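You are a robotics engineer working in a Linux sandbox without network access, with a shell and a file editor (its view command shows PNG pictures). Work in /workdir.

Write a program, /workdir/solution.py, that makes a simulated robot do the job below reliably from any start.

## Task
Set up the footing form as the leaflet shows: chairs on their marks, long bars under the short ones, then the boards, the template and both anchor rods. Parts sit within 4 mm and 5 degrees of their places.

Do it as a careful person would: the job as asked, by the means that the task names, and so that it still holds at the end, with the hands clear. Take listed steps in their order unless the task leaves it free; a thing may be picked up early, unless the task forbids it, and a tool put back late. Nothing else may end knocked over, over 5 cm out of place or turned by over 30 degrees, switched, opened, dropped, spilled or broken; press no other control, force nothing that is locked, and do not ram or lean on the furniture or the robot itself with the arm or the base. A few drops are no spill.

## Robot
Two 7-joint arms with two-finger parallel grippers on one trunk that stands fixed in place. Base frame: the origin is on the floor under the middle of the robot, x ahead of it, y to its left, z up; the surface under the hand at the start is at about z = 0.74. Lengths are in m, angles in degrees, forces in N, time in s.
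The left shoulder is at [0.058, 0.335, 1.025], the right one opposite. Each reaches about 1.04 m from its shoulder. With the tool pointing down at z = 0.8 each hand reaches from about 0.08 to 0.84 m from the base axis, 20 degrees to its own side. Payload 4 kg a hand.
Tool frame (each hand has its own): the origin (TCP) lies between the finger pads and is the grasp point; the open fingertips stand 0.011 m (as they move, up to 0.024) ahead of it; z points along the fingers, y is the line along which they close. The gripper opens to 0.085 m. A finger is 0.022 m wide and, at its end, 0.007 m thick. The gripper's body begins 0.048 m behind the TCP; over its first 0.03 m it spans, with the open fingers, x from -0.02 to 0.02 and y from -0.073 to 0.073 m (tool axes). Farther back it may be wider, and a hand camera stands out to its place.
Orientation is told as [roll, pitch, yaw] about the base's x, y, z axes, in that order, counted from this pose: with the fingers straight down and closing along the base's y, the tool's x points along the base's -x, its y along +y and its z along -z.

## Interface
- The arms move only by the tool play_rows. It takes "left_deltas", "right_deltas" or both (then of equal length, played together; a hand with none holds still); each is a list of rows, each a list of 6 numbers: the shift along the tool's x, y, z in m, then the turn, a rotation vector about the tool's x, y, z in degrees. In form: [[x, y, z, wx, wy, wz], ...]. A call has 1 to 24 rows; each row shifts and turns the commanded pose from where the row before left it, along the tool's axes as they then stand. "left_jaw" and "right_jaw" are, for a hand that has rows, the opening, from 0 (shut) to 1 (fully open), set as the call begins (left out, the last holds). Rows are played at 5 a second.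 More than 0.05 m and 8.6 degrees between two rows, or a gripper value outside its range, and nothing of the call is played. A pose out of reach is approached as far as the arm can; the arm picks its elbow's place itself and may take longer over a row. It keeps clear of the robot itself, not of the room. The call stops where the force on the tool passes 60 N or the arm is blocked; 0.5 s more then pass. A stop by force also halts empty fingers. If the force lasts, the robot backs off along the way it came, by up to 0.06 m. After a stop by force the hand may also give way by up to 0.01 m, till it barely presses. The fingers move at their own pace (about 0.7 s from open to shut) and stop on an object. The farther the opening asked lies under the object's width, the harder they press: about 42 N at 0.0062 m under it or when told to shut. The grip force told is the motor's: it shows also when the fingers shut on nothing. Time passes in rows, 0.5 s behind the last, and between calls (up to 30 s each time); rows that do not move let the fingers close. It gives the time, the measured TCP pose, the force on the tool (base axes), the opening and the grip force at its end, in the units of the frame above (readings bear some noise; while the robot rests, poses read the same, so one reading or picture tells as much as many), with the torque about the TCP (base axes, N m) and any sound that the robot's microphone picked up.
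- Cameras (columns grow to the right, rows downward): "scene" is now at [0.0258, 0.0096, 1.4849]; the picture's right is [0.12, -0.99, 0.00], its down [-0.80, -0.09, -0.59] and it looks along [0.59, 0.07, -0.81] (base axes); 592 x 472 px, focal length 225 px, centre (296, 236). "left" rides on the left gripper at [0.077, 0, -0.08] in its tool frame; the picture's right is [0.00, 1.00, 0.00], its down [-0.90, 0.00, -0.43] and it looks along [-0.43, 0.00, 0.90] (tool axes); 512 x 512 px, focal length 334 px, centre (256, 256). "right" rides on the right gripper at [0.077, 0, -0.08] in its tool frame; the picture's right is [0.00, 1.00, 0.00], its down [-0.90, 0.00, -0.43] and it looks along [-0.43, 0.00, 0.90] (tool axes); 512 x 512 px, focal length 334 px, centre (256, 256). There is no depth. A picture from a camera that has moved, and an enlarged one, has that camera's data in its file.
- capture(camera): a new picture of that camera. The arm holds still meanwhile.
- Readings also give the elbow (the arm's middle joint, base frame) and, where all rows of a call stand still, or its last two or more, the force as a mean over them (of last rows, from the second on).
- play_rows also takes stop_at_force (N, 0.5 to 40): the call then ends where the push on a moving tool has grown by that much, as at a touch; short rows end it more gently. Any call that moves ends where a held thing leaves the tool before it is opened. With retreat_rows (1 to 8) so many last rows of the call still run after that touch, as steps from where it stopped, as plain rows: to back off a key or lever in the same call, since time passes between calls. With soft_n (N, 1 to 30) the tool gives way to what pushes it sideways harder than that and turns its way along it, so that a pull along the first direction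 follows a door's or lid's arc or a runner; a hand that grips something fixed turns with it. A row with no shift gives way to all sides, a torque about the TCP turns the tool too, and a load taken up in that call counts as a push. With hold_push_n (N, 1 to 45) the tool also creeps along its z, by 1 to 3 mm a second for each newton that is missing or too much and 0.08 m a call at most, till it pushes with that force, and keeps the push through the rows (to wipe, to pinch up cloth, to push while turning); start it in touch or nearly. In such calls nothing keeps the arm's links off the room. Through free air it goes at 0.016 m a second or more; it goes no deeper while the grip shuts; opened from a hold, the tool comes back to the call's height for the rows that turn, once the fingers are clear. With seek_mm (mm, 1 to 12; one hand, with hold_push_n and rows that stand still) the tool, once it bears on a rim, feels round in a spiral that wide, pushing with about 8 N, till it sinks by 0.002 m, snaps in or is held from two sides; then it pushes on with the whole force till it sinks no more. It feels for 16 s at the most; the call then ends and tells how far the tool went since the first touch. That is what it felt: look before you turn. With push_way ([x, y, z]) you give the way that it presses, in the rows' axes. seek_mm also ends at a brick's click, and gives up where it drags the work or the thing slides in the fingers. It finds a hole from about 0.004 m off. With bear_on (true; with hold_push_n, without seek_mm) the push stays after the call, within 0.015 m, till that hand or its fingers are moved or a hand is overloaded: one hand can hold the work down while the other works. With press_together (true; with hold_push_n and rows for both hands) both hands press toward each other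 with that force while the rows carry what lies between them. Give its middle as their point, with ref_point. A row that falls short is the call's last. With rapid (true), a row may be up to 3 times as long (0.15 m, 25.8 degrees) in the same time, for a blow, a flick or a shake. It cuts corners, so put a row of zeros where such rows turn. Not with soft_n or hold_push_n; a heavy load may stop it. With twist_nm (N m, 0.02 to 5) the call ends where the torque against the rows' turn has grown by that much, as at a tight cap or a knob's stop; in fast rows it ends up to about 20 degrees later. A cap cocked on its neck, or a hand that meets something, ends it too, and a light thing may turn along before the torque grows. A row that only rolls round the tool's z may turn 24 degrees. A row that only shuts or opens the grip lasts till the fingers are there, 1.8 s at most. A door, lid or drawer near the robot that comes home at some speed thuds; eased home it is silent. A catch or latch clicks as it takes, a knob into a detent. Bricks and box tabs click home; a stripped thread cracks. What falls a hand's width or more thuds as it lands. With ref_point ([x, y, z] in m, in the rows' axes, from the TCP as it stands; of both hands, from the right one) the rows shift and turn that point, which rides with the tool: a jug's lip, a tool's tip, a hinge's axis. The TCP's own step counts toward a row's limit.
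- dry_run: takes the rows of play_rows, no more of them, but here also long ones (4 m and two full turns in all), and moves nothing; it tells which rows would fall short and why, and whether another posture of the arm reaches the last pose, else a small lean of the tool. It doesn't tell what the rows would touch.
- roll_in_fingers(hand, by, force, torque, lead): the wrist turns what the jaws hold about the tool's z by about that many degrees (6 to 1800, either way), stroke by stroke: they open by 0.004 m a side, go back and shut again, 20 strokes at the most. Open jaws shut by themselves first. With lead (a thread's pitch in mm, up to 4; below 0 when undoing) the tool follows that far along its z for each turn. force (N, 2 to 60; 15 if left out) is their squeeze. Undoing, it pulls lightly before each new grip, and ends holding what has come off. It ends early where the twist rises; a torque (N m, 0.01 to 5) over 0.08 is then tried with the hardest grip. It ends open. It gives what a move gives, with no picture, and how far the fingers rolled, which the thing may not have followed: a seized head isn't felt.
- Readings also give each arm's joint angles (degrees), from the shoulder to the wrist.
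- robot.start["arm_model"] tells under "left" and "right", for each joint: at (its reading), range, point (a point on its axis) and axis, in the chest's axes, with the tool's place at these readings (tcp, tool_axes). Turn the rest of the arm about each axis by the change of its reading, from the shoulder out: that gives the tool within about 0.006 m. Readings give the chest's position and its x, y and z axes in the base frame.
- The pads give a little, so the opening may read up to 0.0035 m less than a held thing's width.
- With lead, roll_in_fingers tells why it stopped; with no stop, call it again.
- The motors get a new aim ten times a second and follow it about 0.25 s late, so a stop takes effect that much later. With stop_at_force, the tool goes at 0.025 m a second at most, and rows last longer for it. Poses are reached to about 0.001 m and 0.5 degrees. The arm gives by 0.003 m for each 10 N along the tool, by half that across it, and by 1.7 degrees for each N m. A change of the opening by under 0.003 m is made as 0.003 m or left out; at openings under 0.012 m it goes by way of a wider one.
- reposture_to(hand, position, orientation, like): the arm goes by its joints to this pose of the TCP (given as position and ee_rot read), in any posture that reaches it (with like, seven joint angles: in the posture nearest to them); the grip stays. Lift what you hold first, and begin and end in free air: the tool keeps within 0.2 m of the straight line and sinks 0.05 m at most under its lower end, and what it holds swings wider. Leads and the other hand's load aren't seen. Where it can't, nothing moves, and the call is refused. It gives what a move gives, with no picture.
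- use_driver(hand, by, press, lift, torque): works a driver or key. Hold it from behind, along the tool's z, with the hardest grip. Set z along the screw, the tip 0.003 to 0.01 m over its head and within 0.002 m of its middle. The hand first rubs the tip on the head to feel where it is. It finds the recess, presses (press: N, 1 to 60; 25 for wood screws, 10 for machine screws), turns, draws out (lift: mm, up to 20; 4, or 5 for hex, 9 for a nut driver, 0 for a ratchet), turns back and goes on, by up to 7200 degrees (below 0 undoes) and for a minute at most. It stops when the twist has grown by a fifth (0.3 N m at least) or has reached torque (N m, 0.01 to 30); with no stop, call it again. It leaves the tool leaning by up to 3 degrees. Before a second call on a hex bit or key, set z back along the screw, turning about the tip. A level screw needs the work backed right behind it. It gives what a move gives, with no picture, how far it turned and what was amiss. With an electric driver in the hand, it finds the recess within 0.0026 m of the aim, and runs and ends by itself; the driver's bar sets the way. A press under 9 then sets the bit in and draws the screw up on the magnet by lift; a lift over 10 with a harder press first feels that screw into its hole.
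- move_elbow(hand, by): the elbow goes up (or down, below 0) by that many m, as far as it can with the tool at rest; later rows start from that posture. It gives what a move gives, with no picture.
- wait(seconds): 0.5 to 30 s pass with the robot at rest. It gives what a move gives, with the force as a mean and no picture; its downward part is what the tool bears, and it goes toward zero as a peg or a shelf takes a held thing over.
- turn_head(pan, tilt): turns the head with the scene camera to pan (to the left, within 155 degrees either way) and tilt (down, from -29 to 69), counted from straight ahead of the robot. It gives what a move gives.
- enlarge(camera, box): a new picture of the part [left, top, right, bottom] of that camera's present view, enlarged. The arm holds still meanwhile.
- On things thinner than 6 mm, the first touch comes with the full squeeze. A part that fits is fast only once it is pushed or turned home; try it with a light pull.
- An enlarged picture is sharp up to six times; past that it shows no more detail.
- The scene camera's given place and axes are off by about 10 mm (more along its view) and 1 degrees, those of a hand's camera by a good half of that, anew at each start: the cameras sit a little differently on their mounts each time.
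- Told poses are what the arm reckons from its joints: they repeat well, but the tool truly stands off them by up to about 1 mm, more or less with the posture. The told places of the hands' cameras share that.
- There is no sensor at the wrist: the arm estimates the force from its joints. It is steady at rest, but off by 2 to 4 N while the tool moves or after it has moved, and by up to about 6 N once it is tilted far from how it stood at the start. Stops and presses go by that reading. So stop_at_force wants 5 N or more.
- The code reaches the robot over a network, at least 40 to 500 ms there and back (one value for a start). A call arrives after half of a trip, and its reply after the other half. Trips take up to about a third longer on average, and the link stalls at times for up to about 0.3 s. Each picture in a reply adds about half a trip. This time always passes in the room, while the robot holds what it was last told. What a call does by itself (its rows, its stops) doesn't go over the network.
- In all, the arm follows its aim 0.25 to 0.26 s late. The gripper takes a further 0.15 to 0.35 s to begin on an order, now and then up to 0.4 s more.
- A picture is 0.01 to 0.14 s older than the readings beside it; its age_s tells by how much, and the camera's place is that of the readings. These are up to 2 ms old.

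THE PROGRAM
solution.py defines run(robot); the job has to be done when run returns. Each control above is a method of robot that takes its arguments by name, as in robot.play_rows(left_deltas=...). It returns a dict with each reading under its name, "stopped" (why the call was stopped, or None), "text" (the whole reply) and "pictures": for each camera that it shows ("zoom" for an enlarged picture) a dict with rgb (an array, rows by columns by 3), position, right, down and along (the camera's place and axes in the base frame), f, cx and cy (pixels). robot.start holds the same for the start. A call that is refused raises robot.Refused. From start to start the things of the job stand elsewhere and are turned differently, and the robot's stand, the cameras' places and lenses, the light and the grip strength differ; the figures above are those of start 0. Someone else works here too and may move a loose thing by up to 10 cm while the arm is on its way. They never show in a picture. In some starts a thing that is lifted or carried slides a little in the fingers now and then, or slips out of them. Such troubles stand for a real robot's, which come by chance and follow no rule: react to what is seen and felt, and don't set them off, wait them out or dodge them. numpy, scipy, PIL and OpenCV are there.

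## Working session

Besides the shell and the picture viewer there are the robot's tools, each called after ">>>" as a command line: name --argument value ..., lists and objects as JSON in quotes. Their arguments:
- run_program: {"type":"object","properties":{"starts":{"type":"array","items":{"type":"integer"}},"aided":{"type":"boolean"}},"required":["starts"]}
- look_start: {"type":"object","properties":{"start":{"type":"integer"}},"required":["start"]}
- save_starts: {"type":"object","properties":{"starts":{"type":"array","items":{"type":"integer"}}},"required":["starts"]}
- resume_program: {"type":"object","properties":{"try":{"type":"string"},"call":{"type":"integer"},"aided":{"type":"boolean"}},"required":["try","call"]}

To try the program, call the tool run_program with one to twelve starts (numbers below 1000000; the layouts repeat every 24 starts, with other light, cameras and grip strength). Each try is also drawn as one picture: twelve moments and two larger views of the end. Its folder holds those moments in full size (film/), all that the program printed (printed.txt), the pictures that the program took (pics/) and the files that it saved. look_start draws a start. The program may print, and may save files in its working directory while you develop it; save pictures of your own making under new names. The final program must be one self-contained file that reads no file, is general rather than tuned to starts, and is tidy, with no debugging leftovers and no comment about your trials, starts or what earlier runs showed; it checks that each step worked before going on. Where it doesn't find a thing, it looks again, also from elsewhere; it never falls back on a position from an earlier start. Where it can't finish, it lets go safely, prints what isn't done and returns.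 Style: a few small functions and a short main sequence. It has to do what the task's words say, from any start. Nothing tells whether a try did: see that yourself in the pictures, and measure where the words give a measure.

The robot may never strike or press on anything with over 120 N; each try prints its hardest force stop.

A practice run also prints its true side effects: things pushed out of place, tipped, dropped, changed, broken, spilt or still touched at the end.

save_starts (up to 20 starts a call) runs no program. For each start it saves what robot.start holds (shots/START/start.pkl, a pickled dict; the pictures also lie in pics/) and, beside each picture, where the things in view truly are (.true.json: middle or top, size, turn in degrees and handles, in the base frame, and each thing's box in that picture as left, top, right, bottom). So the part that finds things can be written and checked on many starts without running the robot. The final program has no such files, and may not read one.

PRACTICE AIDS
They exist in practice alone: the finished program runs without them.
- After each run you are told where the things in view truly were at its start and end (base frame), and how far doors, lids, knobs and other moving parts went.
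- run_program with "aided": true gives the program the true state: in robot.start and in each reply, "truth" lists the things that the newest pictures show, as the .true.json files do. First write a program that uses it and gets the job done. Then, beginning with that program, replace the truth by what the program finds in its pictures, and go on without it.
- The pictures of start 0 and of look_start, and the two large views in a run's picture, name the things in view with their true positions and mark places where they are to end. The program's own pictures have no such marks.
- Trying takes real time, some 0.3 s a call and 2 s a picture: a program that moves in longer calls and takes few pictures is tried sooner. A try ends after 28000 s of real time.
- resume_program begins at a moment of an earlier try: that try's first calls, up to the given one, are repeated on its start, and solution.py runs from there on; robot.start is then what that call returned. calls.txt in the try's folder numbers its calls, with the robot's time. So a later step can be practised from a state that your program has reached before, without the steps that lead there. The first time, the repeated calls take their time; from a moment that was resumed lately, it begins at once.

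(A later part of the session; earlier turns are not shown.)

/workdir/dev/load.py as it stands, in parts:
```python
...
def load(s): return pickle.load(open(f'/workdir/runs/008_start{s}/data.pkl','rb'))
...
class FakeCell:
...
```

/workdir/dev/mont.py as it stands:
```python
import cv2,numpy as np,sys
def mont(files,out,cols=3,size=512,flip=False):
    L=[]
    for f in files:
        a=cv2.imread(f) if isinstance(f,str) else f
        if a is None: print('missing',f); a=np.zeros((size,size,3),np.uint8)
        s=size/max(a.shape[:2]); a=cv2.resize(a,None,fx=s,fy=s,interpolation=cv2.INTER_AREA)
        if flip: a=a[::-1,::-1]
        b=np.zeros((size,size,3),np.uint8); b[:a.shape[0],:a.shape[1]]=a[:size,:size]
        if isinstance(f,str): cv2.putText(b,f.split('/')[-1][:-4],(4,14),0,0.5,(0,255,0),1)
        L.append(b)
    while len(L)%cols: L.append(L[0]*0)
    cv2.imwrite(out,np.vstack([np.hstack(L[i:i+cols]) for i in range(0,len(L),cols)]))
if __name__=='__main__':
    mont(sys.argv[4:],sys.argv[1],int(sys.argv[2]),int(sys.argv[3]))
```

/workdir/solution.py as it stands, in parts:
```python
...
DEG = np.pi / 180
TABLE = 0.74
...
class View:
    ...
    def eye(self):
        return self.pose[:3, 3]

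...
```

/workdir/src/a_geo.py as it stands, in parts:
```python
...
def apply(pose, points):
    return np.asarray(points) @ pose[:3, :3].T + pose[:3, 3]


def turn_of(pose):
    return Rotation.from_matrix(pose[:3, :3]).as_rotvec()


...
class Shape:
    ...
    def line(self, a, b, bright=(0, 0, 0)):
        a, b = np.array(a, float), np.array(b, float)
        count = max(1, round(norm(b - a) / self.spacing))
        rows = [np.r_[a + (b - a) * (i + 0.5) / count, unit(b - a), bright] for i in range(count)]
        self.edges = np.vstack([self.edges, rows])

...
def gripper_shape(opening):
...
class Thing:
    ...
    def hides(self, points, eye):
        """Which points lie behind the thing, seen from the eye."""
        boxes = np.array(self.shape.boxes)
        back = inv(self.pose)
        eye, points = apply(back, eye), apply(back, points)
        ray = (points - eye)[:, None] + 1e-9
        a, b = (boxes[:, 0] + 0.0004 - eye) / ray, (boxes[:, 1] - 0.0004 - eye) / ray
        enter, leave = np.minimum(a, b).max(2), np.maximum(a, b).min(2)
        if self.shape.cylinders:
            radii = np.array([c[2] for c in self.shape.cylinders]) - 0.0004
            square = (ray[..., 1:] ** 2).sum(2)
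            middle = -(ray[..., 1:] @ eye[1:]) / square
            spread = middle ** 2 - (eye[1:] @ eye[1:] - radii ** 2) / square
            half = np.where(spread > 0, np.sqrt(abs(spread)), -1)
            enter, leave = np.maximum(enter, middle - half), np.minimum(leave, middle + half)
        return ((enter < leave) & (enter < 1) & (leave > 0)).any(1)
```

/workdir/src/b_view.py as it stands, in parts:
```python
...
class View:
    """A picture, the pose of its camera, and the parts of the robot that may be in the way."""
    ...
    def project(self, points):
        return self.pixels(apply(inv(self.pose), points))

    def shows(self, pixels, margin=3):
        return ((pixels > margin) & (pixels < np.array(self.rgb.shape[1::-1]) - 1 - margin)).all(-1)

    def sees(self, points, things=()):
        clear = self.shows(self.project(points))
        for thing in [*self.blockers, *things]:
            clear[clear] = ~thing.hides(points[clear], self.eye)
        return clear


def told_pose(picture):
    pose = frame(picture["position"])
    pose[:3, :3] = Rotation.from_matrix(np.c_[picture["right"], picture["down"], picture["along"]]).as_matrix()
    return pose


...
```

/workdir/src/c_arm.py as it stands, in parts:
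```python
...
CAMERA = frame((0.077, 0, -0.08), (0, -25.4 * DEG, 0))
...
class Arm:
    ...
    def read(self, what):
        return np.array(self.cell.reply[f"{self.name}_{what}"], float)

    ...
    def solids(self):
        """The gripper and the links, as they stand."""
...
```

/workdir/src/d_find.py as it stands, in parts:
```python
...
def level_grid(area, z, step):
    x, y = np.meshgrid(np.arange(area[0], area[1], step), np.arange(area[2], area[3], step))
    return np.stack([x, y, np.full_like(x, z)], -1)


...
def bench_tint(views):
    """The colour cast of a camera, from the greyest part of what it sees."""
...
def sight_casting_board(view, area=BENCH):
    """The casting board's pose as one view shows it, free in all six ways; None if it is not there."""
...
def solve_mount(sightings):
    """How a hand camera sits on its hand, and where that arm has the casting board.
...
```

```bash
cd /workdir && cat src/d_find.py dev/t3.py dev/load.py dev/collect.py
```

```text
# ---------------------------------------------------------------- finding things

BENCH = (0.38, 1.04, -0.76, 0.84)
GRID = 0.002


def ramp(values, low, high):
    return np.clip((values - low) / (high - low), 0, 1)


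def level_grid(area, z, step):
    x, y = np.meshgrid(np.arange(area[0], area[1], step), np.arange(area[2], area[3], step))
    return np.stack([x, y, np.full_like(x, z)], -1)


def bench_colours(view):
    """Log colours of the picture where the bench top would be."""
    points = level_grid((0.45, 0.95, -0.65, 0.7), TABLE, 0.008).reshape(-1, 3)
    points = points[view.sees(points)]
    return np.log(lookup(view.rgb, view.project(points)[None])[0] + 4) if len(points) else np.full((1, 3), 5.0)


def bench_tint(views):
    """The colour cast of a camera, from the greyest part of what it sees."""
    colours = np.vstack([bench_colours(view) for view in views])
    tints = colours - colours.mean(1, keepdims=True)
    tint = np.zeros(3)
    for _ in range(3):
        away = norm(tints - tint, axis=1)
        tint = np.median(tints[away <= np.percentile(away, 40)], 0)
    return tint


def cue(view, name):
    """How well each pixel fits a material, from 0 to 1."""
    if not view.cues:
        colours = np.log(cv2.GaussianBlur(view.rgb, (0, 0), 0.8) + 4) - view.tint
        bench = bench_colours(view) - view.tint
        greyness = bench.std(1)
        light = colours.mean(2) - np.median(bench[greyness <= max(np.percentile(greyness, 15), 0.03)])
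        red, yellow = colours[..., 0] - colours[..., 1], colours[..., 1] - colours[..., 2]
        cues = {
            "orange": ramp(red, 0.28, 0.42) * ramp(yellow, 0.12, 0.22) * ramp(colours[..., 0], 3.9, 4.3),
            "yellow": ramp(yellow - abs(red), 0.2, 0.35),
            "rust": ramp(red, 0.07, 0.15) * ramp(-red, -0.55, -0.42) * ramp(red - yellow, -0.02, 0.05),
            "pale": ramp(light, 0.08, 0.24) * ramp(-yellow, -0.5, -0.35),
            "steel": ramp(-red - yellow, 0.01, 0.08),
        }
        cues["dark rust"] = cues["rust"] * ramp(-light, 0.1, 0.35)
        cues["paper"] = cues["pale"] * ramp(-red - yellow, -0.03, 0.02)
        view.cues = {key: value.astype(np.float32) for key, value in cues.items()}
    return view.cues[name]


class Pattern:
    """How a thing at rest looks from above: patches of one material at one height over its support.

    The patches are (x, y) ranges about the thing's place; poses gives the ways it may rest there.
    """

    def __init__(self, material, height, patches, poses, least, turns=(0, 180, 3), rim=0.009):
        self.material, self.height, self.patches, self.poses = material, height, patches, poses
        self.least, self.turns, self.rim = least, turns, rim

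    def kernel(self, yaw):
        half = int((max(np.hypot(max(map(abs, x)), max(map(abs, y))) for x, y in self.patches) + self.rim) / GRID) + 2
        mask = np.zeros((2 * half + 1,) * 2, np.uint8)
        for x, y in self.patches:
            corners = apply(flat(0, 0, 0, yaw), [(x[i], y[j], 0) for i, j in ((0, 0), (0, 1), (1, 1), (1, 0))])
            cv2.fillConvexPoly(mask, np.int32((corners[:, :2] / GRID + half) * 16), 1, shift=4)
        away = cv2.distanceTransform(1 - mask, cv2.DIST_L2, 3) * GRID
        rim = (away > 0.003) & (away < self.rim)
        return np.float32(mask / mask.sum() - rim / max(rim.sum(), 1))

    def places(self, view, area, support=TABLE, most=6):
        """The best matches in a view, as level poses on the support."""
        points = level_grid(area, support + self.height, GRID)
        pixels = view.project(points)
        image = lookup(cue(view, self.material), pixels) * view.shows(pixels)
        rows, columns = np.nonzero(image > 0.5)
        if len(rows) < 20:
            return []
        crop = np.s_[max(rows.min() - 10, 0):rows.max() + 10, max(columns.min() - 10, 0):columns.max() + 10]
        image, points = image[crop], points[crop]
        best, yaws = np.zeros_like(image), np.zeros_like(image)
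        for yaw in np.arange(*self.turns) * DEG:
            score = cv2.filter2D(image, -1, self.kernel(yaw), borderType=cv2.BORDER_CONSTANT)
            yaws[score > best] = yaw
            best = np.maximum(best, score)
        found = []
        while len(found) < most and best.max() > self.least:
            at = np.unravel_index(best.argmax(), best.shape)
            found.append(flat(*points[at][:2], support, yaws[at]))
            local = abs(apply(inv(found[-1]), points))
            best[(local[..., 0] < max(self.patches[0][0][1], 0.025)) & (local[..., 1] < 0.022)] = 0
        return found


ROD_SLOPE = np.arcsin((WASHER - 0.006) / (ROD_BELOW - 0.002))
ROD_LYING = frame((0.022, 0, WASHER), (0, -ROD_SLOPE, 0))
CHAIR_LYING = frame((-0.025, 0, 0.02), (0, 96.5 * DEG, 0))
CLEATS = [((sign * 0.147, sign * 0.166), both(0.07)) for sign in (1, -1)] + \
         [(both(0.08), (sign * 0.1215, sign * 0.1405)) for sign in (1, -1)]
BEAMS = [(both(0.085), (sign * 0.048, sign * 0.067)) for sign in (1, -1)] + \
        [((sign * 0.069, sign * 0.083), both(0.048)) for sign in (1, -1)]


def strip(length, width):
    return [(both(length / 2), both(width / 2))]


PATTERNS = {
    "casting board": Pattern("pale", PLATE + 0.012, CLEATS, [frame((0, 0, PLATE))], 0.3, (0, 180, 2), 0.012),
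    "rod block": Pattern("pale", 0.04, strip(0.13, 0.058), [np.eye(4)], 0.5, (0, 180, 5)),
    "bar rest": Pattern("pale", 0.018, BEAMS, [np.eye(4)], 0.25),
    "short board": Pattern("pale", HIGH, strip(0.28, 0.017), [np.eye(4)], 0.35, (0, 180, 2)),
    "long board": Pattern("pale", HIGH, strip(0.33, 0.017), [np.eye(4)], 0.35, (0, 180, 2)),
    "template": Pattern("yellow", THICK, strip(0.316, 0.036), [np.eye(4)], 0.3),
    "long bar": Pattern("dark rust", 0.012, strip(0.21, 0.01), [frame((0, 0, 0.012))], 0.35),
    "short bar": Pattern("dark rust", 0.012, strip(0.16, 0.01), [frame((0, 0, 0.012))], 0.35),
    "rod": Pattern("steel", 0.013, strip(0.113, 0.01), [ROD_LYING, flat(0, 0, 0, np.pi) @ ROD_LYING], 0.15, (0, 180, 5)),
    "chair": Pattern("orange", 0.022, strip(0.03, 0.03), [np.eye(4)], 0.45, (0, 1, 1), 0.0),
}
LOOSE = (0.008, 0.008, 0.0007, 0.004, 0.004, 0.06)
SPREADS = {
    "long bar": (0.008, 0.008, 0.006, 1e-4, 0.02, 0.06), "short bar": (0.008, 0.008, 0.006, 1e-4, 0.03, 0.06),
    "rod": (0.008, 0.006, 0.002, 1e-4, 0.03, 0.08), "chair": (0.005, 0.005, 0.001, 0.01, 0.01, 0.15),
}


def refine(thing, views, others, sigma=None, widths=(9, 4)):
    """The thing fitted to the views, the share and number of its edge samples met, and what stays unsure."""
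    def arrange(values):
        pose = thing.pose @ nudge(values)
        return [(frame(values[6 + 3 * i:9 + 3 * i]) @ view.pose, pose) for i, view in enumerate(views)]

    sigma = [*(SPREADS.get(thing.kind, LOOSE) if sigma is None else sigma), *[0.0004] * (3 * len(views))]
    values, share, count, unsure = align([(view, thing, others) for view in views], arrange, sigma, widths)
    fitted = thing.moved(thing.pose @ nudge(values))
    fitted.share, fitted.count, fitted.unsure = share, count, unsure[:6]
    return fitted


def cover(kind, poses, views, others=()):
    """For each pose, how much of the thing's body falls on its material in the views."""
    body = SHAPES[kind].core
    points = np.stack([apply(pose, body) for pose in poses])
    total, count = np.zeros(len(poses)), 1e-9
    for view in views:
        clear = view.sees(points[len(poses) // 2], others)
        if clear.any():
            total += lookup(cue(view, PATTERNS[kind].material), view.project(points[:, clear])).sum(1)
            count += clear.sum()
    return total / count


def chair_guesses(place, views, others):
    """The standing and the lying pose near a place that cover the most orange."""
    guesses = []
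    for rest, turns in ((np.eye(4), np.arange(0, 90, 10)), (CHAIR_LYING, np.arange(0, 360, 15))):
        best = place
        for reach, yaws in ((0.016, turns * DEG), (0.004, np.linspace(-9, 9, 5) * DEG)):
            steps = np.linspace(-reach, reach, 7)
            tries = [best @ flat(x, y, 0, yaw) for x, y, yaw in product(steps, steps, yaws)]
            best = tries[cover("chair", [pose @ rest for pose in tries], views, others).argmax()]
        guesses.append(best @ rest)
    return guesses


def clash(a, b):
    """Whether two things take up the same room."""
    return norm(a.at - b.at) < 0.4 and any(
        np.mean(one.distance(apply(two.pose, two.shape.core)) < 0.001) > 0.15 for one, two in ((a, b), (b, a)))


def credible(thing, views, others):
    material = PATTERNS[thing.kind].material
    least = {"orange": 0.7, "yellow": 0.6, "dark rust": 0.6, "steel": 0.3, "pale": 0}[material]
    return thing.share > 0.5 and thing.count > 25 and cover(thing.kind, [thing.pose], views, others)[0] >= least


def detect(kinds, views, others, area=BENCH, support=TABLE):
    """Things of these kinds that the views show within the area, the likeliest first."""
    found = []
    for kind in kinds:
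        pattern, tried = PATTERNS[kind], []
        for place in [place for view in views for place in pattern.places(view, area, support)]:
            if any(gap(place, old)[0] < 0.008 and abs(np.sin(gap(place, old)[1])) < 0.1 for old in tried):
                continue
            tried.append(place)
            near = [view for view in views if view.shows(view.project(place[:3, 3]), -60)]
            guesses = chair_guesses(place, near, others) if kind == "chair" else [place @ rest for rest in pattern.poses]
            fits = [refine(Thing(kind, guess), near, others) for guess in guesses]
            found += [fit for fit in fits if credible(fit, near, others)]
    kept = []
    for thing in sorted(found, key=lambda fit: -(fit.share - 0.4) * fit.count ** 0.3):
        if not any(clash(thing, other) for other in [*kept, *others]):
            kept.append(thing)
    return kept


def find_leaflet(view):
    """From the lower edge of the largest sheet of paper at the back of the bench."""
    points = level_grid((0.8, 1.2, -0.5, 0.6), TABLE, 0.004)
    pixels = view.project(points)
    paper = np.uint8(lookup(cue(view, "paper"), pixels) * view.shows(pixels) > 0.5)
    count, labels, stats, _ = cv2.connectedComponentsWithStats(cv2.morphologyEx(paper, cv2.MORPH_OPEN, np.ones((3, 3))))
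    if count < 2 or stats[1:, 4].max() < 800:
        return []
    sheet = labels == 1 + stats[1:, 4].argmax()
    rows = np.nonzero(sheet.any(1))[0]
    edge = points[rows, sheet[rows].argmax(1), :2]
    slope = np.median((edge[20:, 0] - edge[:-20, 0]) / (edge[20:, 1] - edge[:-20, 1]))
    offset = np.median(edge[:, 0] - slope * edge[:, 1])
    span = edge[abs(edge[:, 0] - slope * edge[:, 1] - offset) < 0.008, 1]
    middle = (span.min() + span.max()) / 2
    return [Thing("leaflet", flat(offset + slope * middle, middle, TABLE, -np.arctan(slope)))]


# ---------------------------------------------------------------- calibration

def sight_casting_board(view, area=BENCH):
    """The casting board's pose as one view shows it, free in all six ways; None if it is not there."""
    for place in PATTERNS["casting board"].places(view, area, most=2):
        board = Thing("casting board", raised(place, PLATE))
        board = refine(board, [view], [], (0.01, 0.01, 0.02, 0.03, 0.03, 0.03), (12, 6, 3))
        if board.share > 0.6 and board.count > 200:
            return board.pose
    return None


def solve_mount(sightings):
    """How a hand camera sits on its hand, and where that arm has the casting board.

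    Each sighting is a view with its told camera and the board's pose in it.
    """
    corners = apply(np.eye(4), [(x, y, 0) for x in (-0.16, 0, 0.16) for y in (-0.13, 0, 0.13)])
    first = sightings[0][1]
    level = flat(*first[:3, 3], yaw_of(first))
    sigma = np.array([0.01] * 3 + [0.02] * 3 + [0.03] * 3 + [0.003] * 2 + [0.03])

    def misses(values):
        parts = [values / sigma]
        for view, pose in sightings:
            pose = pose if pose[:3, 0] @ level[:3, 0] > 0 else pose @ flat(0, 0, 0, np.pi)
            modelled = apply(inv(view.pose @ nudge(values[:6])) @ level @ nudge(values[6:]), corners)
            parts.append((view.pixels(modelled) - view.project(apply(pose, corners))).ravel() / 0.3)
        return np.concatenate(parts)

    values = least_squares(misses, np.zeros(12), x_scale=sigma, loss="soft_l1").x
    return nudge(values[:6]), level @ nudge(values[6:])
exec(open('dev/load.py').read())
import time
OUT={}
for s in map(int,sys.argv[1:]):
    D,T,S=load(s); c=FakeCell(S); t0=time.time()
    def mk(k,corr=np.eye(4)):
        c.reply=D[k]['reply']; return View(D[k]['pic'],corr,[x for a in c.arms.values() for x in a.solids()])
    B={};tint={}
    for n,a in c.arms.items():
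        vs=[mk(f'cal_{n}{i}') for i in range(5)]; tint[n]=bench_tint(vs)
        for v in vs: v.tint=tint[n]
        sg=[(v,sight_casting_board(v,(0.4,0.95,-0.35,0.4))) for v in vs]
        a.mount,B[n]=solve_mount([x for x in sg if x[1] is not None])
        print(s,n,sum(x[1] is not None for x in sg),tint[n].round(3),(a.mount[:3,3]*1000).round(1),(turn_of(a.mount)/DEG).round(2),err(Thing('casting board',B[n]),T),(B[n][:2,2]/DEG).round(2))
    p=(B['left'][:3,3]+B['right'][:3,3])/2
    C=flat(p[0],p[1],TABLE+PLATE,yaw_of(B['right'])); cast=Thing('casting board',C)
    for n,a in c.arms.items(): a.offset=frame(C[:3,3]-B[n][:3,3])
    ts=[mk(f'tile{i}') for i in range(3)]; tint['scene']=bench_tint(ts); ts[1].tint=tint['scene']
    sb=sight_casting_board(ts[1]); sb=sb if sb[:3,0]@C[:3,0]>0 else sb@flat(0,0,0,np.pi)
    vs=[mk(f'tile{i}',C@inv(sb)) for i in range(3)]
    for v in vs: v.tint=tint['scene']
    for k in D:
        if k.startswith('look') or k in('cal_right0','cal_left0'):
            n='left' if 'left' in k else 'right'; a=c.arms[n]; tp=told_pose(D[k]['pic'])
            v=mk(k,a.offset@tp@a.mount@inv(tp)); v.tint=tint[n]; vs.append(v)
    t1=time.time()
    things=[cast]+find_leaflet(vs[1])
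    for kinds in (['rod block'],['bar rest'],['long board','short board'],['template'],['chair'],['long bar','short bar'],['rod']):
        t2=time.time(); f=detect(kinds,vs,things); things+=f
        print('  ',f'{time.time()-t2:.0f}s','; '.join(err(t,T) for t in f))
    print('  cal time',round(t1-t0),err(things[1],T))
    OUT[s]=(vs,things)
    mont([overlay(v,things) for v in vs[:3]+vs[-3:]],f'pics/det{s}.png',3,600)
import pickle,sys,glob
sys.path.insert(0,'/workdir/dev')
from mont import mont
for f in sorted(glob.glob('/workdir/src/[a-d]_*.py')): exec(open(f).read())
def load(s): return pickle.load(open(f'/workdir/runs/008_start{s}/data.pkl','rb'))
NAMES={'bar chair':'chair','long rebar':'long bar','short rebar':'short bar','short form board':'short board','long form board':'long board','anchor template':'template','anchor rod':'rod','footing leaflet':'leaflet'}
def centre(t):
    b=np.array(t.shape.boxes); c=(b[:,0].min(0)+b[:,1].max(0))/2
    if t.kind=='casting board': c[2]=0
    return apply(t.pose,c)
def err(t,T):
    c=centre(t); m=[x for x in T if NAMES.get(x['name'],x['name'])==t.kind]
    if not m: return f'{t.kind} {np.round(c,3)} y{yaw_of(t.pose)/DEG:.0f} s{getattr(t,"share",0):.2f}'
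    x=min(m,key=lambda x:norm(c-x['centre'])); per=90 if t.kind=='chair' else 180
    dy=(yaw_of(t.pose)/DEG-x['yaw']-(90 if t.kind=='rod' else 0)+per/2)%per-per/2
    return f"{t.kind} {np.round((c-x['centre'])*1000,1)} dy{dy:.1f} s{getattr(t,'share',0):.2f}/{getattr(t,'count',0)}"
def overlay(v,things,s=2):
    im=cv2.resize(v.rgb[...,::-1].astype(np.uint8),None,fx=s,fy=s,interpolation=cv2.INTER_CUBIC)
    for t in things:
        sm=t.shape.samples(apply(inv(t.pose),v.eye))
        if not len(sm): continue
        P=apply(t.pose,sm[:,:3]); P=P[v.sees(P,things)]
        for p in v.project(P): cv2.circle(im,tuple((((p+.5)*s-.5)*16).astype(int)),12,(0,255,0),-1,cv2.LINE_AA,4)
    return im
class FakeCell:
    def __init__(s,S):
        s.robot=type('R',(),{'start':S})(); s.reply=S; s.arms={n:Arm(s,n) for n in('left','right')}

import pickle
class Cell:
    def __init__(s, robot):
        s.robot=robot; s.reply=robot.start
def run(robot):
    c=Cell(robot); arms=[Arm(c,'left'),Arm(c,'right')]; D={}; truth={}
    def keep(name,r,key,arm=None):
        D[name]=dict(pic=r['pictures'][key],reply={k:v for k,v in c.reply.items() if k not in('pictures','arm_model')})
        for t in r.get('truth',[]): truth[(t['name'],round(t['centre'][0],2),round(t['centre'][1],2))]=t
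    c.reply=robot.turn_head(pan=0,tilt=50)
    for a in arms: a.reposture(tool_pose((0.33,0.52*a.side,1.05),0.5*a.side))
    r=robot.capture(camera='scene'); keep('scene',r,'scene'); v=View(r['pictures']['scene'],np.eye(4),[])
    cb=[t for t in r['truth'] if t['name']=='casting board'][0]; C=np.array(cb['centre'])
    for i,(y0,y1) in enumerate([(-0.75,-0.2),(-0.3,0.3),(0.2,0.8)]):
        px=v.project(np.array(list(product((0.4,1.0),(y0,y1),(0.74,0.8))))); box=[*np.maximum(px.min(0),0),*np.minimum(px.max(0),(592,472))]
        keep(f'tile{i}',robot.enlarge(camera='scene',box=[int(b) for b in box]),'zoom')
    for a in arms:
        for i,(tw,ln,aside,d) in enumerate([(0,28,0,0.33),(95,22,-10,0.30),(40,38,25,0.25),(-45,35,-25,0.27),(-100,22,10,0.32)]):
            T=a.viewpoint(C,d,tw*DEG,ln*DEG,aside*DEG)
            ok=a.move(T); keep(f'cal_{a.name}{i}',robot.capture(camera=a.name),a.name)
            if not ok: print(a.name,i,a.strain(T),c.reply['stopped'])
        ts=[t for t in truth.values() if (t['name'] in('anchor rod',) and a.name=='right') or (t['name']=='short form board' and a.name=='left')][:2]
        for i,t in enumerate(ts):
            p=np.array(t['centre'])
            T=min((a.viewpoint(p,0.3,0,l*DEG) for l in (25,35,45,55)),key=a.strain); a.move(T); keep(f'look_{a.name}{i}',robot.capture(camera=a.name),a.name)
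        a.move(tool_pose((0.45,0.3*a.side,1.05),0),tool_pose((0.33,0.52*a.side,1.05),0.5*a.side))
    pickle.dump((D,list(truth.values()),{k:v for k,v in robot.start.items() if k!='pictures'}),open('data.pkl','wb'))
```

```bash
cd /workdir && cat > dev/t4.py <<'EOF'
exec(open('dev/load.py').read())
s=int(sys.argv[1]); D,T,S=load(s); c=FakeCell(S)
def mk(k,corr=np.eye(4)):
    c.reply=D[k]['reply']; return View(D[k]['pic'],corr,[x for a in c.arms.values() for x in a.solids()])
ims=[]
for n in ('left','right'):
  vs=[mk(f'cal_{n}{i}') for i in range(5)]; tint=bench_tint(vs)
  for v in vs[:3]:
    v.tint=tint
    pts=level_grid((0.45, 0.95, -0.65, 0.7), TABLE, 0.008).reshape(-1, 3)
    print(v.shows(v.project(pts)).sum(), v.sees(pts).sum(), [ (b.kind,b.hides(pts,v.eye).sum()) for b in v.blockers])
    ims.append(v.rgb[...,::-1].astype(np.uint8)); ims.append(cv2.cvtColor(np.uint8(255*cue(v,'pale')),cv2.COLOR_GRAY2BGR))
mont(ims,'pics/t4.png',4,400)
EOF
python3 dev/t4.py 6; cat dev/mont.py
```

```text
3687 0 [('hand', np.int64(10647)), ('link', np.int64(0)), ('link', np.int64(0)), ('hand', np.int64(0)), ('link', np.int64(0)), ('link', np.int64(0))]
6681 0 [('hand', np.int64(10647)), ('link', np.int64(0)), ('link', np.int64(0)), ('hand', np.int64(0)), ('link', np.int64(0)), ('link', np.int64(0))]
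2733 0 [('hand', np.int64(10647)), ('link', np.int64(0)), ('link', np.int64(0)), ('hand', np.int64(0)), ('link', np.int64(0)), ('link', np.int64(0))]
3649 0 [('hand', np.int64(0)), ('link', np.int64(0)), ('link', np.int64(0)), ('hand', np.int64(10647)), ('link', np.int64(0)), ('link', np.int64(0))]
4408 0 [('hand', np.int64(0)), ('link', np.int64(0)), ('link', np.int64(0)), ('hand', np.int64(10647)), ('link', np.int64(0)), ('link', np.int64(0))]
2722 0 [('hand', np.int64(0)), ('link', np.int64(0)), ('link', np.int64(0)), ('hand', np.int64(10647)), ('link', np.int64(0)), ('link', np.int64(0))]
import cv2,numpy as np,sys
def mont(files,out,cols=3,size=512,flip=False):
    L=[]
    for f in files:
        a=cv2.imread(f) if isinstance(f,str) else f
        if a is None: print('missing',f); a=np.zeros((size,size,3),np.uint8)
        s=size/max(a.shape[:2]); a=cv2.resize(a,None,fx=s,fy=s,interpolation=cv2.INTER_AREA)
        if flip: a=a[::-1,::-1]
        b=np.zeros((size,size,3),np.uint8); b[:a.shape[0],:a.shape[1]]=a[:size,:size]
        if isinstance(f,str): cv2.putText(b,f.split('/')[-1][:-4],(4,14),0,0.5,(0,255,0),1)
        L.append(b)
    while len(L)%cols: L.append(L[0]*0)
    cv2.imwrite(out,np.vstack([np.hstack(L[i:i+cols]) for i in range(0,len(L),cols)]))
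if __name__=='__main__':
    mont(sys.argv[4:],sys.argv[1],int(sys.argv[2]),int(sys.argv[3]))
```

View /workdir/pics/t4.png

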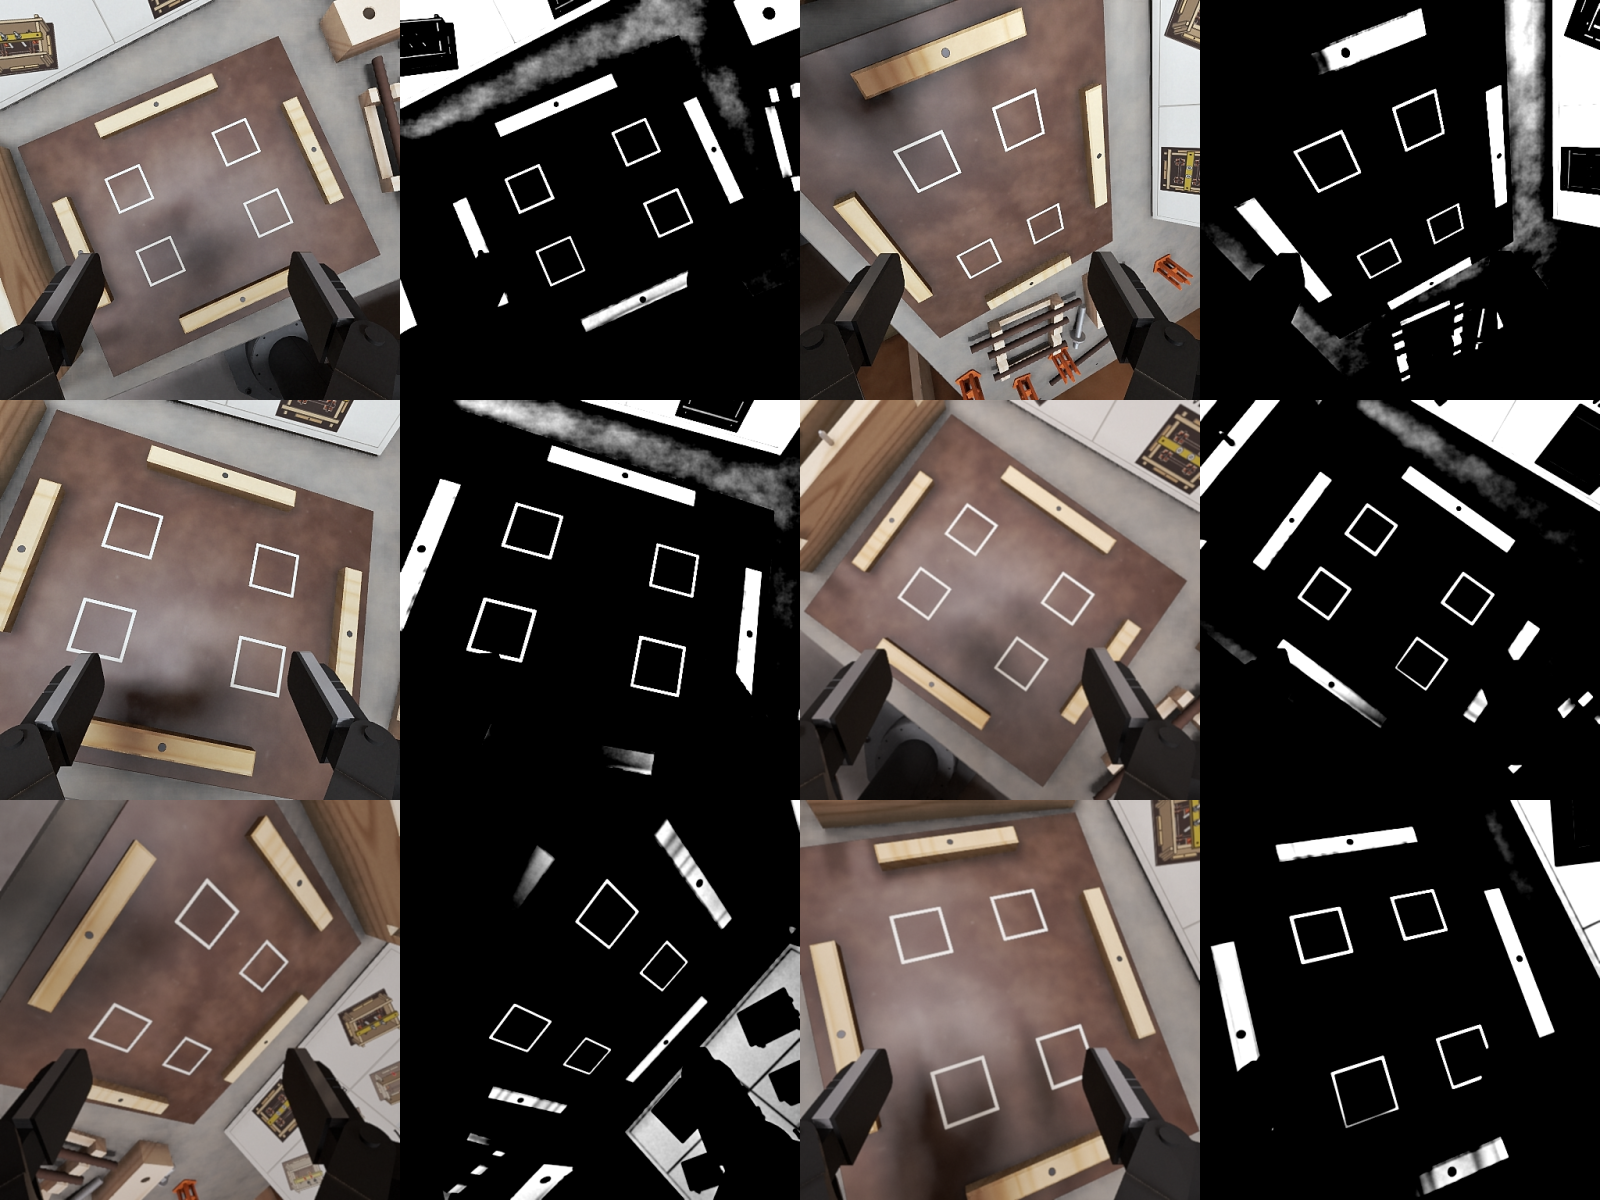

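```bash
cd /workdir && sed -i 's/return ((enter < leave) & (enter < 1) & (leave > 0)).any(1)/return ((enter < leave) \& (enter < 1) \& (enter > 0)).any(1)/' src/a_geo.py && time python3 dev/t3.py 6 13
```

```text
6 left 5 [ 0.011  0.001 -0.012] [ 0.6 -0.1 -4.1] [0.13 0.52 0.36] casting board [0.7 1.4 0. ] dy0.4 s0.00/0 [ 0.04 -0.03]
6 right 5 [ 0.051 -0.008 -0.043] [6.2 0.4 4.8] [-0.18 -0.02  0.3 ] casting board [ 1.6  2.4 -4.1] dy0.3 s0.00/0 [ 0.03 -0.25]
   2s rod block [ 0.762 -0.194  0.759] y90 s1.00
   4s bar rest [ 0.599 -0.212  0.751] y81 s0.84
   11s short board [1.2 2.3 0.1] dy0.1 s0.95/1468; long board [0.8 2.1 0. ] dy0.3 s0.90/1083; short board [1.1 2.3 0.1] dy0.4 s0.81/1151; long board [ 1.2  2.4 -0.3] dy0.1 s0.73/943
   1s template [0.3 2.9 0.2] dy-0.2 s0.96/511
   4s chair [ 3.5  1.2 -2.1] dy-1.1 s0.93/805; chair [ 1.6  0.9 -0.8] dy-0.2 s0.90/835; chair [ 1.2  2.1 -0.9] dy0.2 s0.91/540; chair [ 1.8  2.  -0.6] dy-0.7 s0.86/465
   9s long bar [ 1.9  0.7 -1.2] dy0.2 s1.00/289; short bar [ 1.1  1.1 -1.2] dy-0.1 s0.95/338; short bar [ 1.  1. -1.] dy-0.3 s0.93/324; short bar [31.7 38.8 -1.8] dy-0.3 s0.84/313; long bar [ 57.5 441.7   2. ] dy11.7 s0.60/553; long bar [-187.1  810.5   -9.8] dy-79.5 s0.69/118
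   7s rod [ 2.1  1.2 -0.7] dy-4.4 s0.84/577; rod [ 2.   1.5 -4.1] dy-1.1 s0.85/389; rod [163.2 602.2   1.3] dy-71.7 s0.78/64; rod [ 50.5 240.6  -0.6] dy3.4 s0.57/370
  cal time 7 leaflet [0.965 0.15  0.875] y6 s0.00
13 left 5 [ 0.058 -0.007 -0.051] [-1.2  3.7 -0.6] [-0.09 -0.5   0.12] casting board [ 0.4 -1.1 -0.1] dy-0.3 s0.00/0 [0.1  0.01]
13 right 5 [ 0.038 -0.005 -0.032] [ 4.5  2.6 -6.4] [-0.55 -0.35  0.33] casting board [-0.2  0.5 -0.4] dy-0.5 s0.00/0 [ 0.1  -0.22]
   2s rod block [ 0.76  -0.245  0.759] y90 s1.00
   4s bar rest [ 0.585 -0.244  0.752] y90 s0.75
   9s short board [0.7 0.5 0.9] dy0.1 s0.95/1488; short board [ 0.8 -0.2  0.4] dy0.0 s0.83/1372; long board [ 0.3 -0.2  0.2] dy0.4 s0.86/1042; long board [ 0.8 -0.3  0.9] dy0.1 s0.82/1372
   1s template [1.5 0.7 0.3] dy0.0 s0.99/522
   2s chair [ 1.2 -0.3 -0.8] dy-1.1 s0.96/513; chair [-0.9 -0.4  0.1] dy-0.1 s0.95/476; chair [ 0.6 -0.  -0.7] dy-0.3 s0.93/493; chair [ 0.5 -0.  -0.5] dy0.3 s0.85/478
   8s short bar [ 0.8 -1.  -1.4] dy-0.3 s1.00/188; short bar [ 0.9 -0.7 -1.4] dy-0.1 s0.84/231; long bar [ 0.9 -3.2 -8. ] dy1.6 s0.75/323; long bar [ -7.2 396.5   2.8] dy0.1 s0.64/507; short bar [ 25.5 124.   -7.8] dy1.0 s0.65/331; long bar [346.  926.8  -5.3] dy-0.4 s0.51/118
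   5s rod [ 1.   0.  -1.6] dy0.4 s0.87/646; rod [ 1.   0.  -1.3] dy0.2 s0.85/264; rod [ 53.7 -18.8  -1.7] dy-8.2 s0.56/403; rod [ 92.5 255.5  -6.9] dy-0.1 s0.52/330; rod [-110.5  353.2  -10.7] dy36.7 s0.53/223
  cal time 7 leaflet [1.007 0.097 0.875] y-9 s0.00
real	1m24.511s
user	1m24.634s
sys	0m0.523s
```

View /workdir/pics/det6.png

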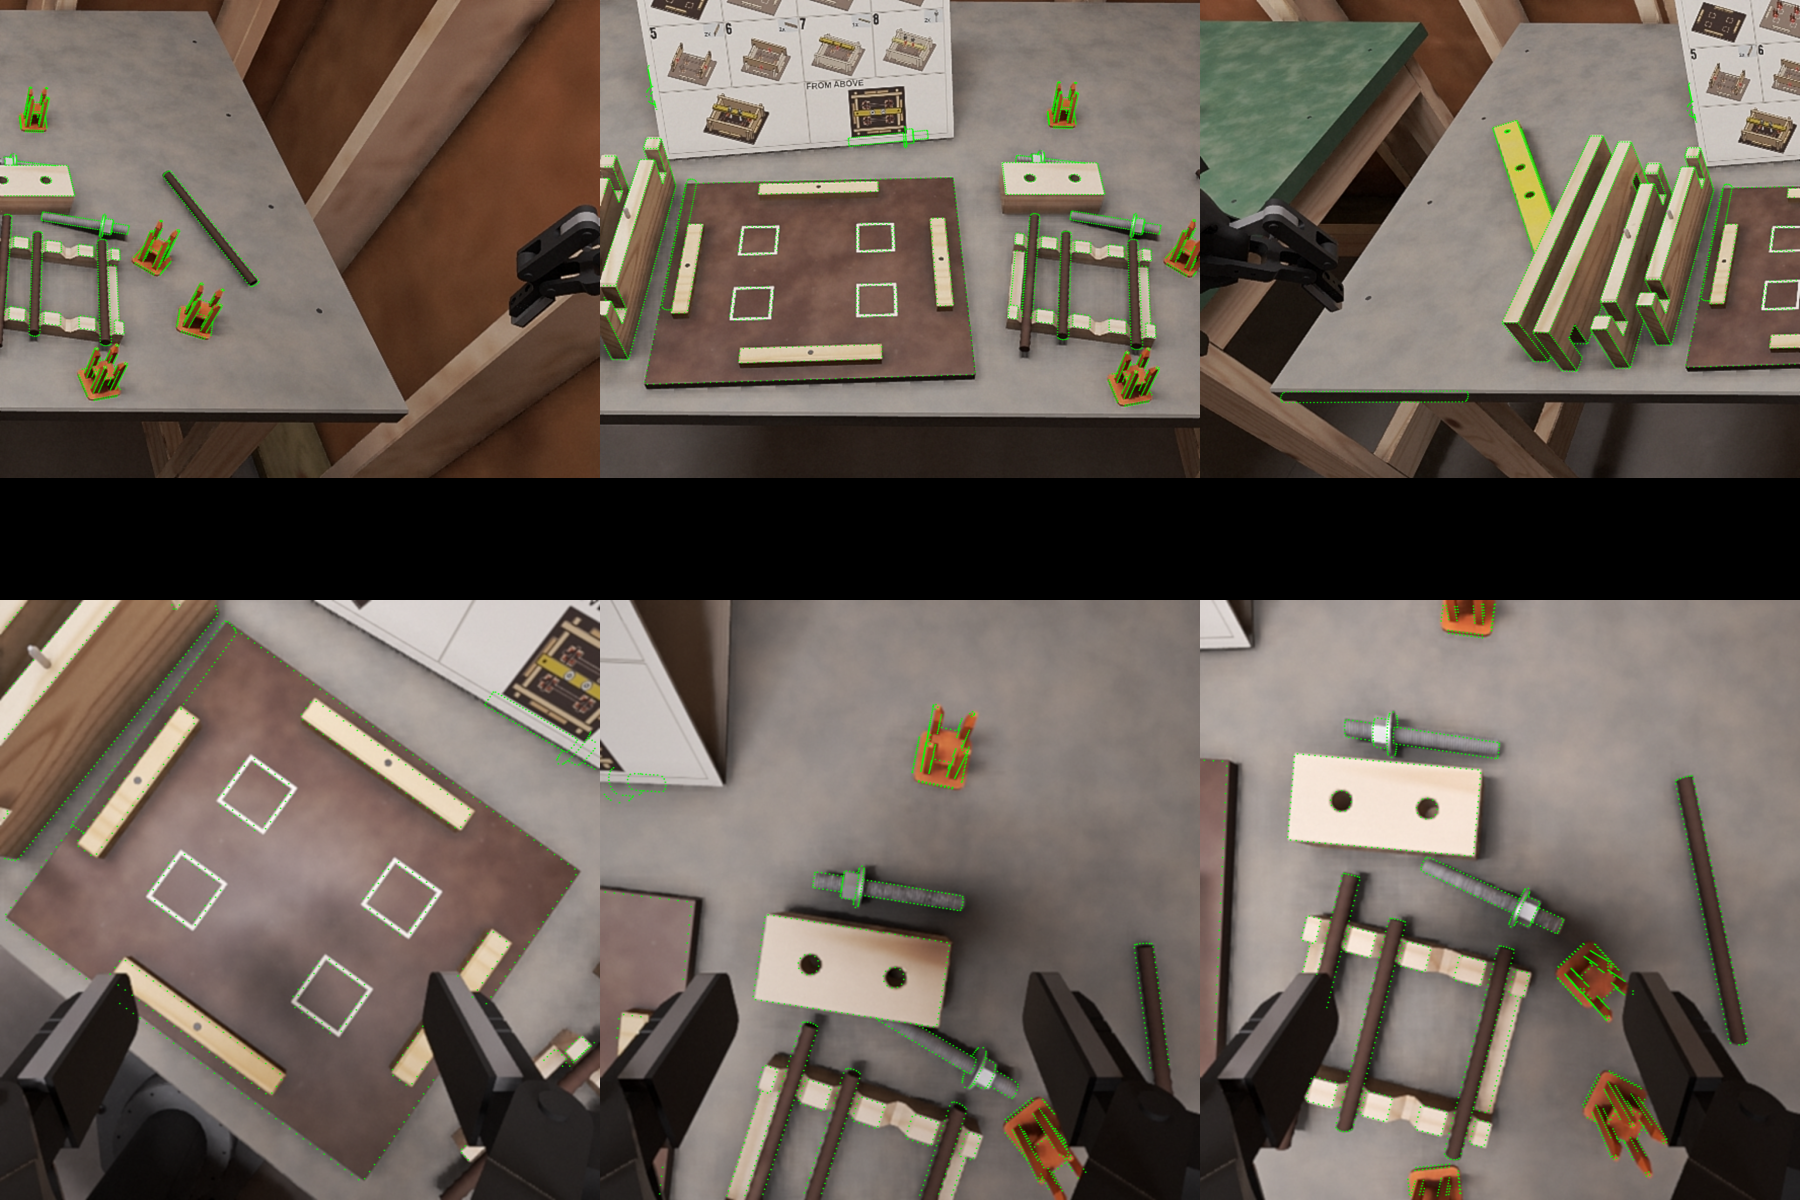

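```bash
cd /workdir && cat > dev/t5.py <<'EOF'
exec(open('dev/load.py').read())
ims=[]
for s in (6,13):
  D,T,S=load(s); c=FakeCell(S)
  def mk(k,corr=np.eye(4)):
    c.reply=D[k]['reply']; return View(D[k]['pic'],corr,[x for a in c.arms.values() for x in a.solids()])
  for n,a in c.arms.items():
    vs=[mk(f'cal_{n}{i}') for i in range(5)]; tint=bench_tint(vs)
    for v in vs: v.tint=tint
    sg=[(v,sight_casting_board(v,(0.4,0.95,-0.35,0.4))) for v in vs]
    a.mount,B=solve_mount([x for x in sg if x[1] is not None])
    k=f'cal_{n}0'; tp=told_pose(D[k]['pic']); v=mk(k,tp@a.mount@inv(tp))
    print(np.round(inv(a.pose)@tp,4)[:3],v.focal)
    im=np.uint8(255*(v.rgb[...,::-1]/255)**0.6).copy()
    for lo,hi in gripper_shape(0.085).boxes[:9]:
        P=np.array(list(product(*zip(lo,hi)))); px=v.project(apply(a.pose,P))
        for i in range(8):
            for j in (1,2,4):
                if i&j==0: cv2.line(im,tuple(np.int32(px[i]*16)),tuple(np.int32(px[i|j]*16)),(0,255,0),1,cv2.LINE_AA,4)
    ims.append(im[256:])
cv2.imwrite('pics/t5.png',cv2.resize(np.vstack([np.hstack(ims[:2]),np.hstack(ims[2:])]),None,fx=1.5,fy=1.5))
EOF
python3 dev/t5.py
```

```text
[[ 1.200e-03 -9.016e-01 -4.326e-01  7.730e-02]
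 [ 1.000e+00  1.100e-03  5.000e-04 -1.300e-03]
 [ 0.000e+00 -4.326e-01  9.016e-01 -8.000e-02]] 334.1
[[ 3.000e-03 -9.038e-01 -4.280e-01  7.640e-02]
 [ 1.000e+00  1.600e-03  3.700e-03  7.000e-04]
 [-2.700e-03 -4.280e-01  9.038e-01 -7.960e-02]] 334.1
[[ 4.000e-04 -9.023e-01 -4.311e-01  7.810e-02]
 [ 1.000e+00  4.000e-04 -1.000e-04  1.000e-03]
 [ 3.000e-04 -4.311e-01  9.023e-01 -7.980e-02]] 334.1
[[-5.000e-04 -9.022e-01 -4.313e-01  7.660e-02]
 [ 1.000e+00 -2.000e-04 -7.000e-04 -4.000e-04]
 [ 5.000e-04 -4.313e-01  9.022e-01 -7.960e-02]] 334.1
```

View /workdir/pics/t5.png

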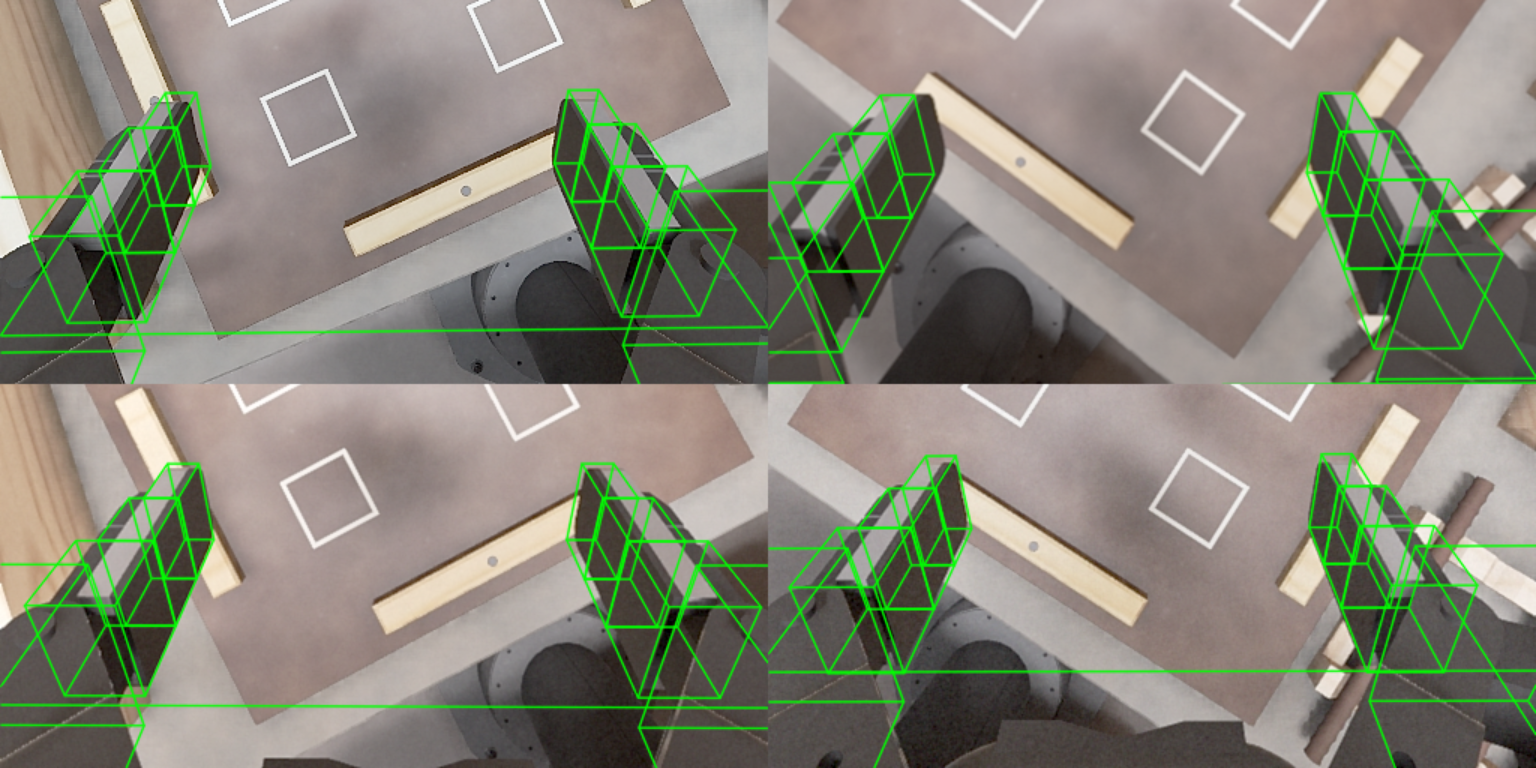

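```bash
cd /workdir && cat > dev/t5.py <<'EOF'
exec(open('dev/load.py').read())
ims=[]
for s in (6,13):
  D,T,S=load(s); c=FakeCell(S)
  for n,a in c.arms.items():
    for i in range(5):
        k=f'cal_{n}{i}'; c.reply=D[k]['reply']; M=inv(CAMERA)@inv(a.pose)@told_pose(D[k]['pic'])
        print(s,n,np.round(apply(inv(a.pose),D[k]['pic']['position'])*1000,2),np.round(turn_of(M)/DEG,2),a.read('opening'))
    mx=np.max([D[f'cal_{n}{i}']['pic']['rgb'] for i in range(5)],0)
    im=np.uint8(255*(mx[...,::-1]/255)**0.6)
    ims.append(im[290:480])
cv2.imwrite('pics/t5.png',cv2.resize(np.vstack(ims[::3]),None,fx=3,fy=3,interpolation=cv2.INTER_CUBIC))
EOF
python3 dev/t5.py
```

```text
6 left [ 77.32  -1.32 -79.96] [-0.21 -0.16 89.94] 0.0852
6 left [ 78.05   0.68 -80.42] [-1.000e-02 -3.000e-02  8.991e+01] 0.0852
6 left [ 78.53  -0.6  -79.73] [-3.000e-02 -1.500e-01  8.996e+01] 0.0852
6 left [ 76.53  -1.33 -80.38] [-0.18 -0.13 89.93] 0.0852
6 left [ 75.82  -0.31 -80.27] [-2.300e-01 -1.000e-02  9.002e+01] 0.0852
6 right [ 76.35   0.7  -79.58] [-0.12  0.21 89.91] 0.0852
6 right [ 77.04  -0.29 -79.72] [ 3.e-02 -1.e-02  9.e+01] 0.0852
6 right [ 76.15   0.34 -79.91] [ 0.   -0.17 89.96] 0.0852
6 right [ 76.56  -0.36 -79.51] [-0.11 -0.19 89.86] 0.0852
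6 right [ 77.09  -0.12 -79.65] [-0.2  -0.11 90.05] 0.0852
13 left [ 78.13   0.96 -79.76] [-0.11 -0.11 89.98] 0.0851
13 left [ 76.39   1.71 -79.46] [-1.000e-02 -1.300e-01  8.992e+01] 0.0851
13 left [ 77.43   1.57 -79.52] [-0.12 -0.21 89.89] 0.0851
13 left [ 78.31  -0.67 -79.54] [-1.500e-01  5.000e-02  8.996e+01] 0.0851
13 left [ 77.2   -1.47 -79.81] [-0.11  0.   89.95] 0.0851
13 right [ 76.64  -0.37 -79.64] [-9.000e-02 -1.500e-01  9.001e+01] 0.0851
13 right [ 76.98  -0.16 -79.73] [ 4.000e-02 -2.000e-02  8.995e+01] 0.0851
13 right [ 76.27   0.87 -79.84] [ 1.000e-02 -1.900e-01  9.015e+01] 0.0851
13 right [ 76.13  -0.72 -79.52] [-0.17 -0.18 89.94] 0.0851
13 right [ 7.705e+01  6.000e-02 -7.971e+01] [-1.700e-01 -2.000e-02  9.001e+01] 0.0851
```

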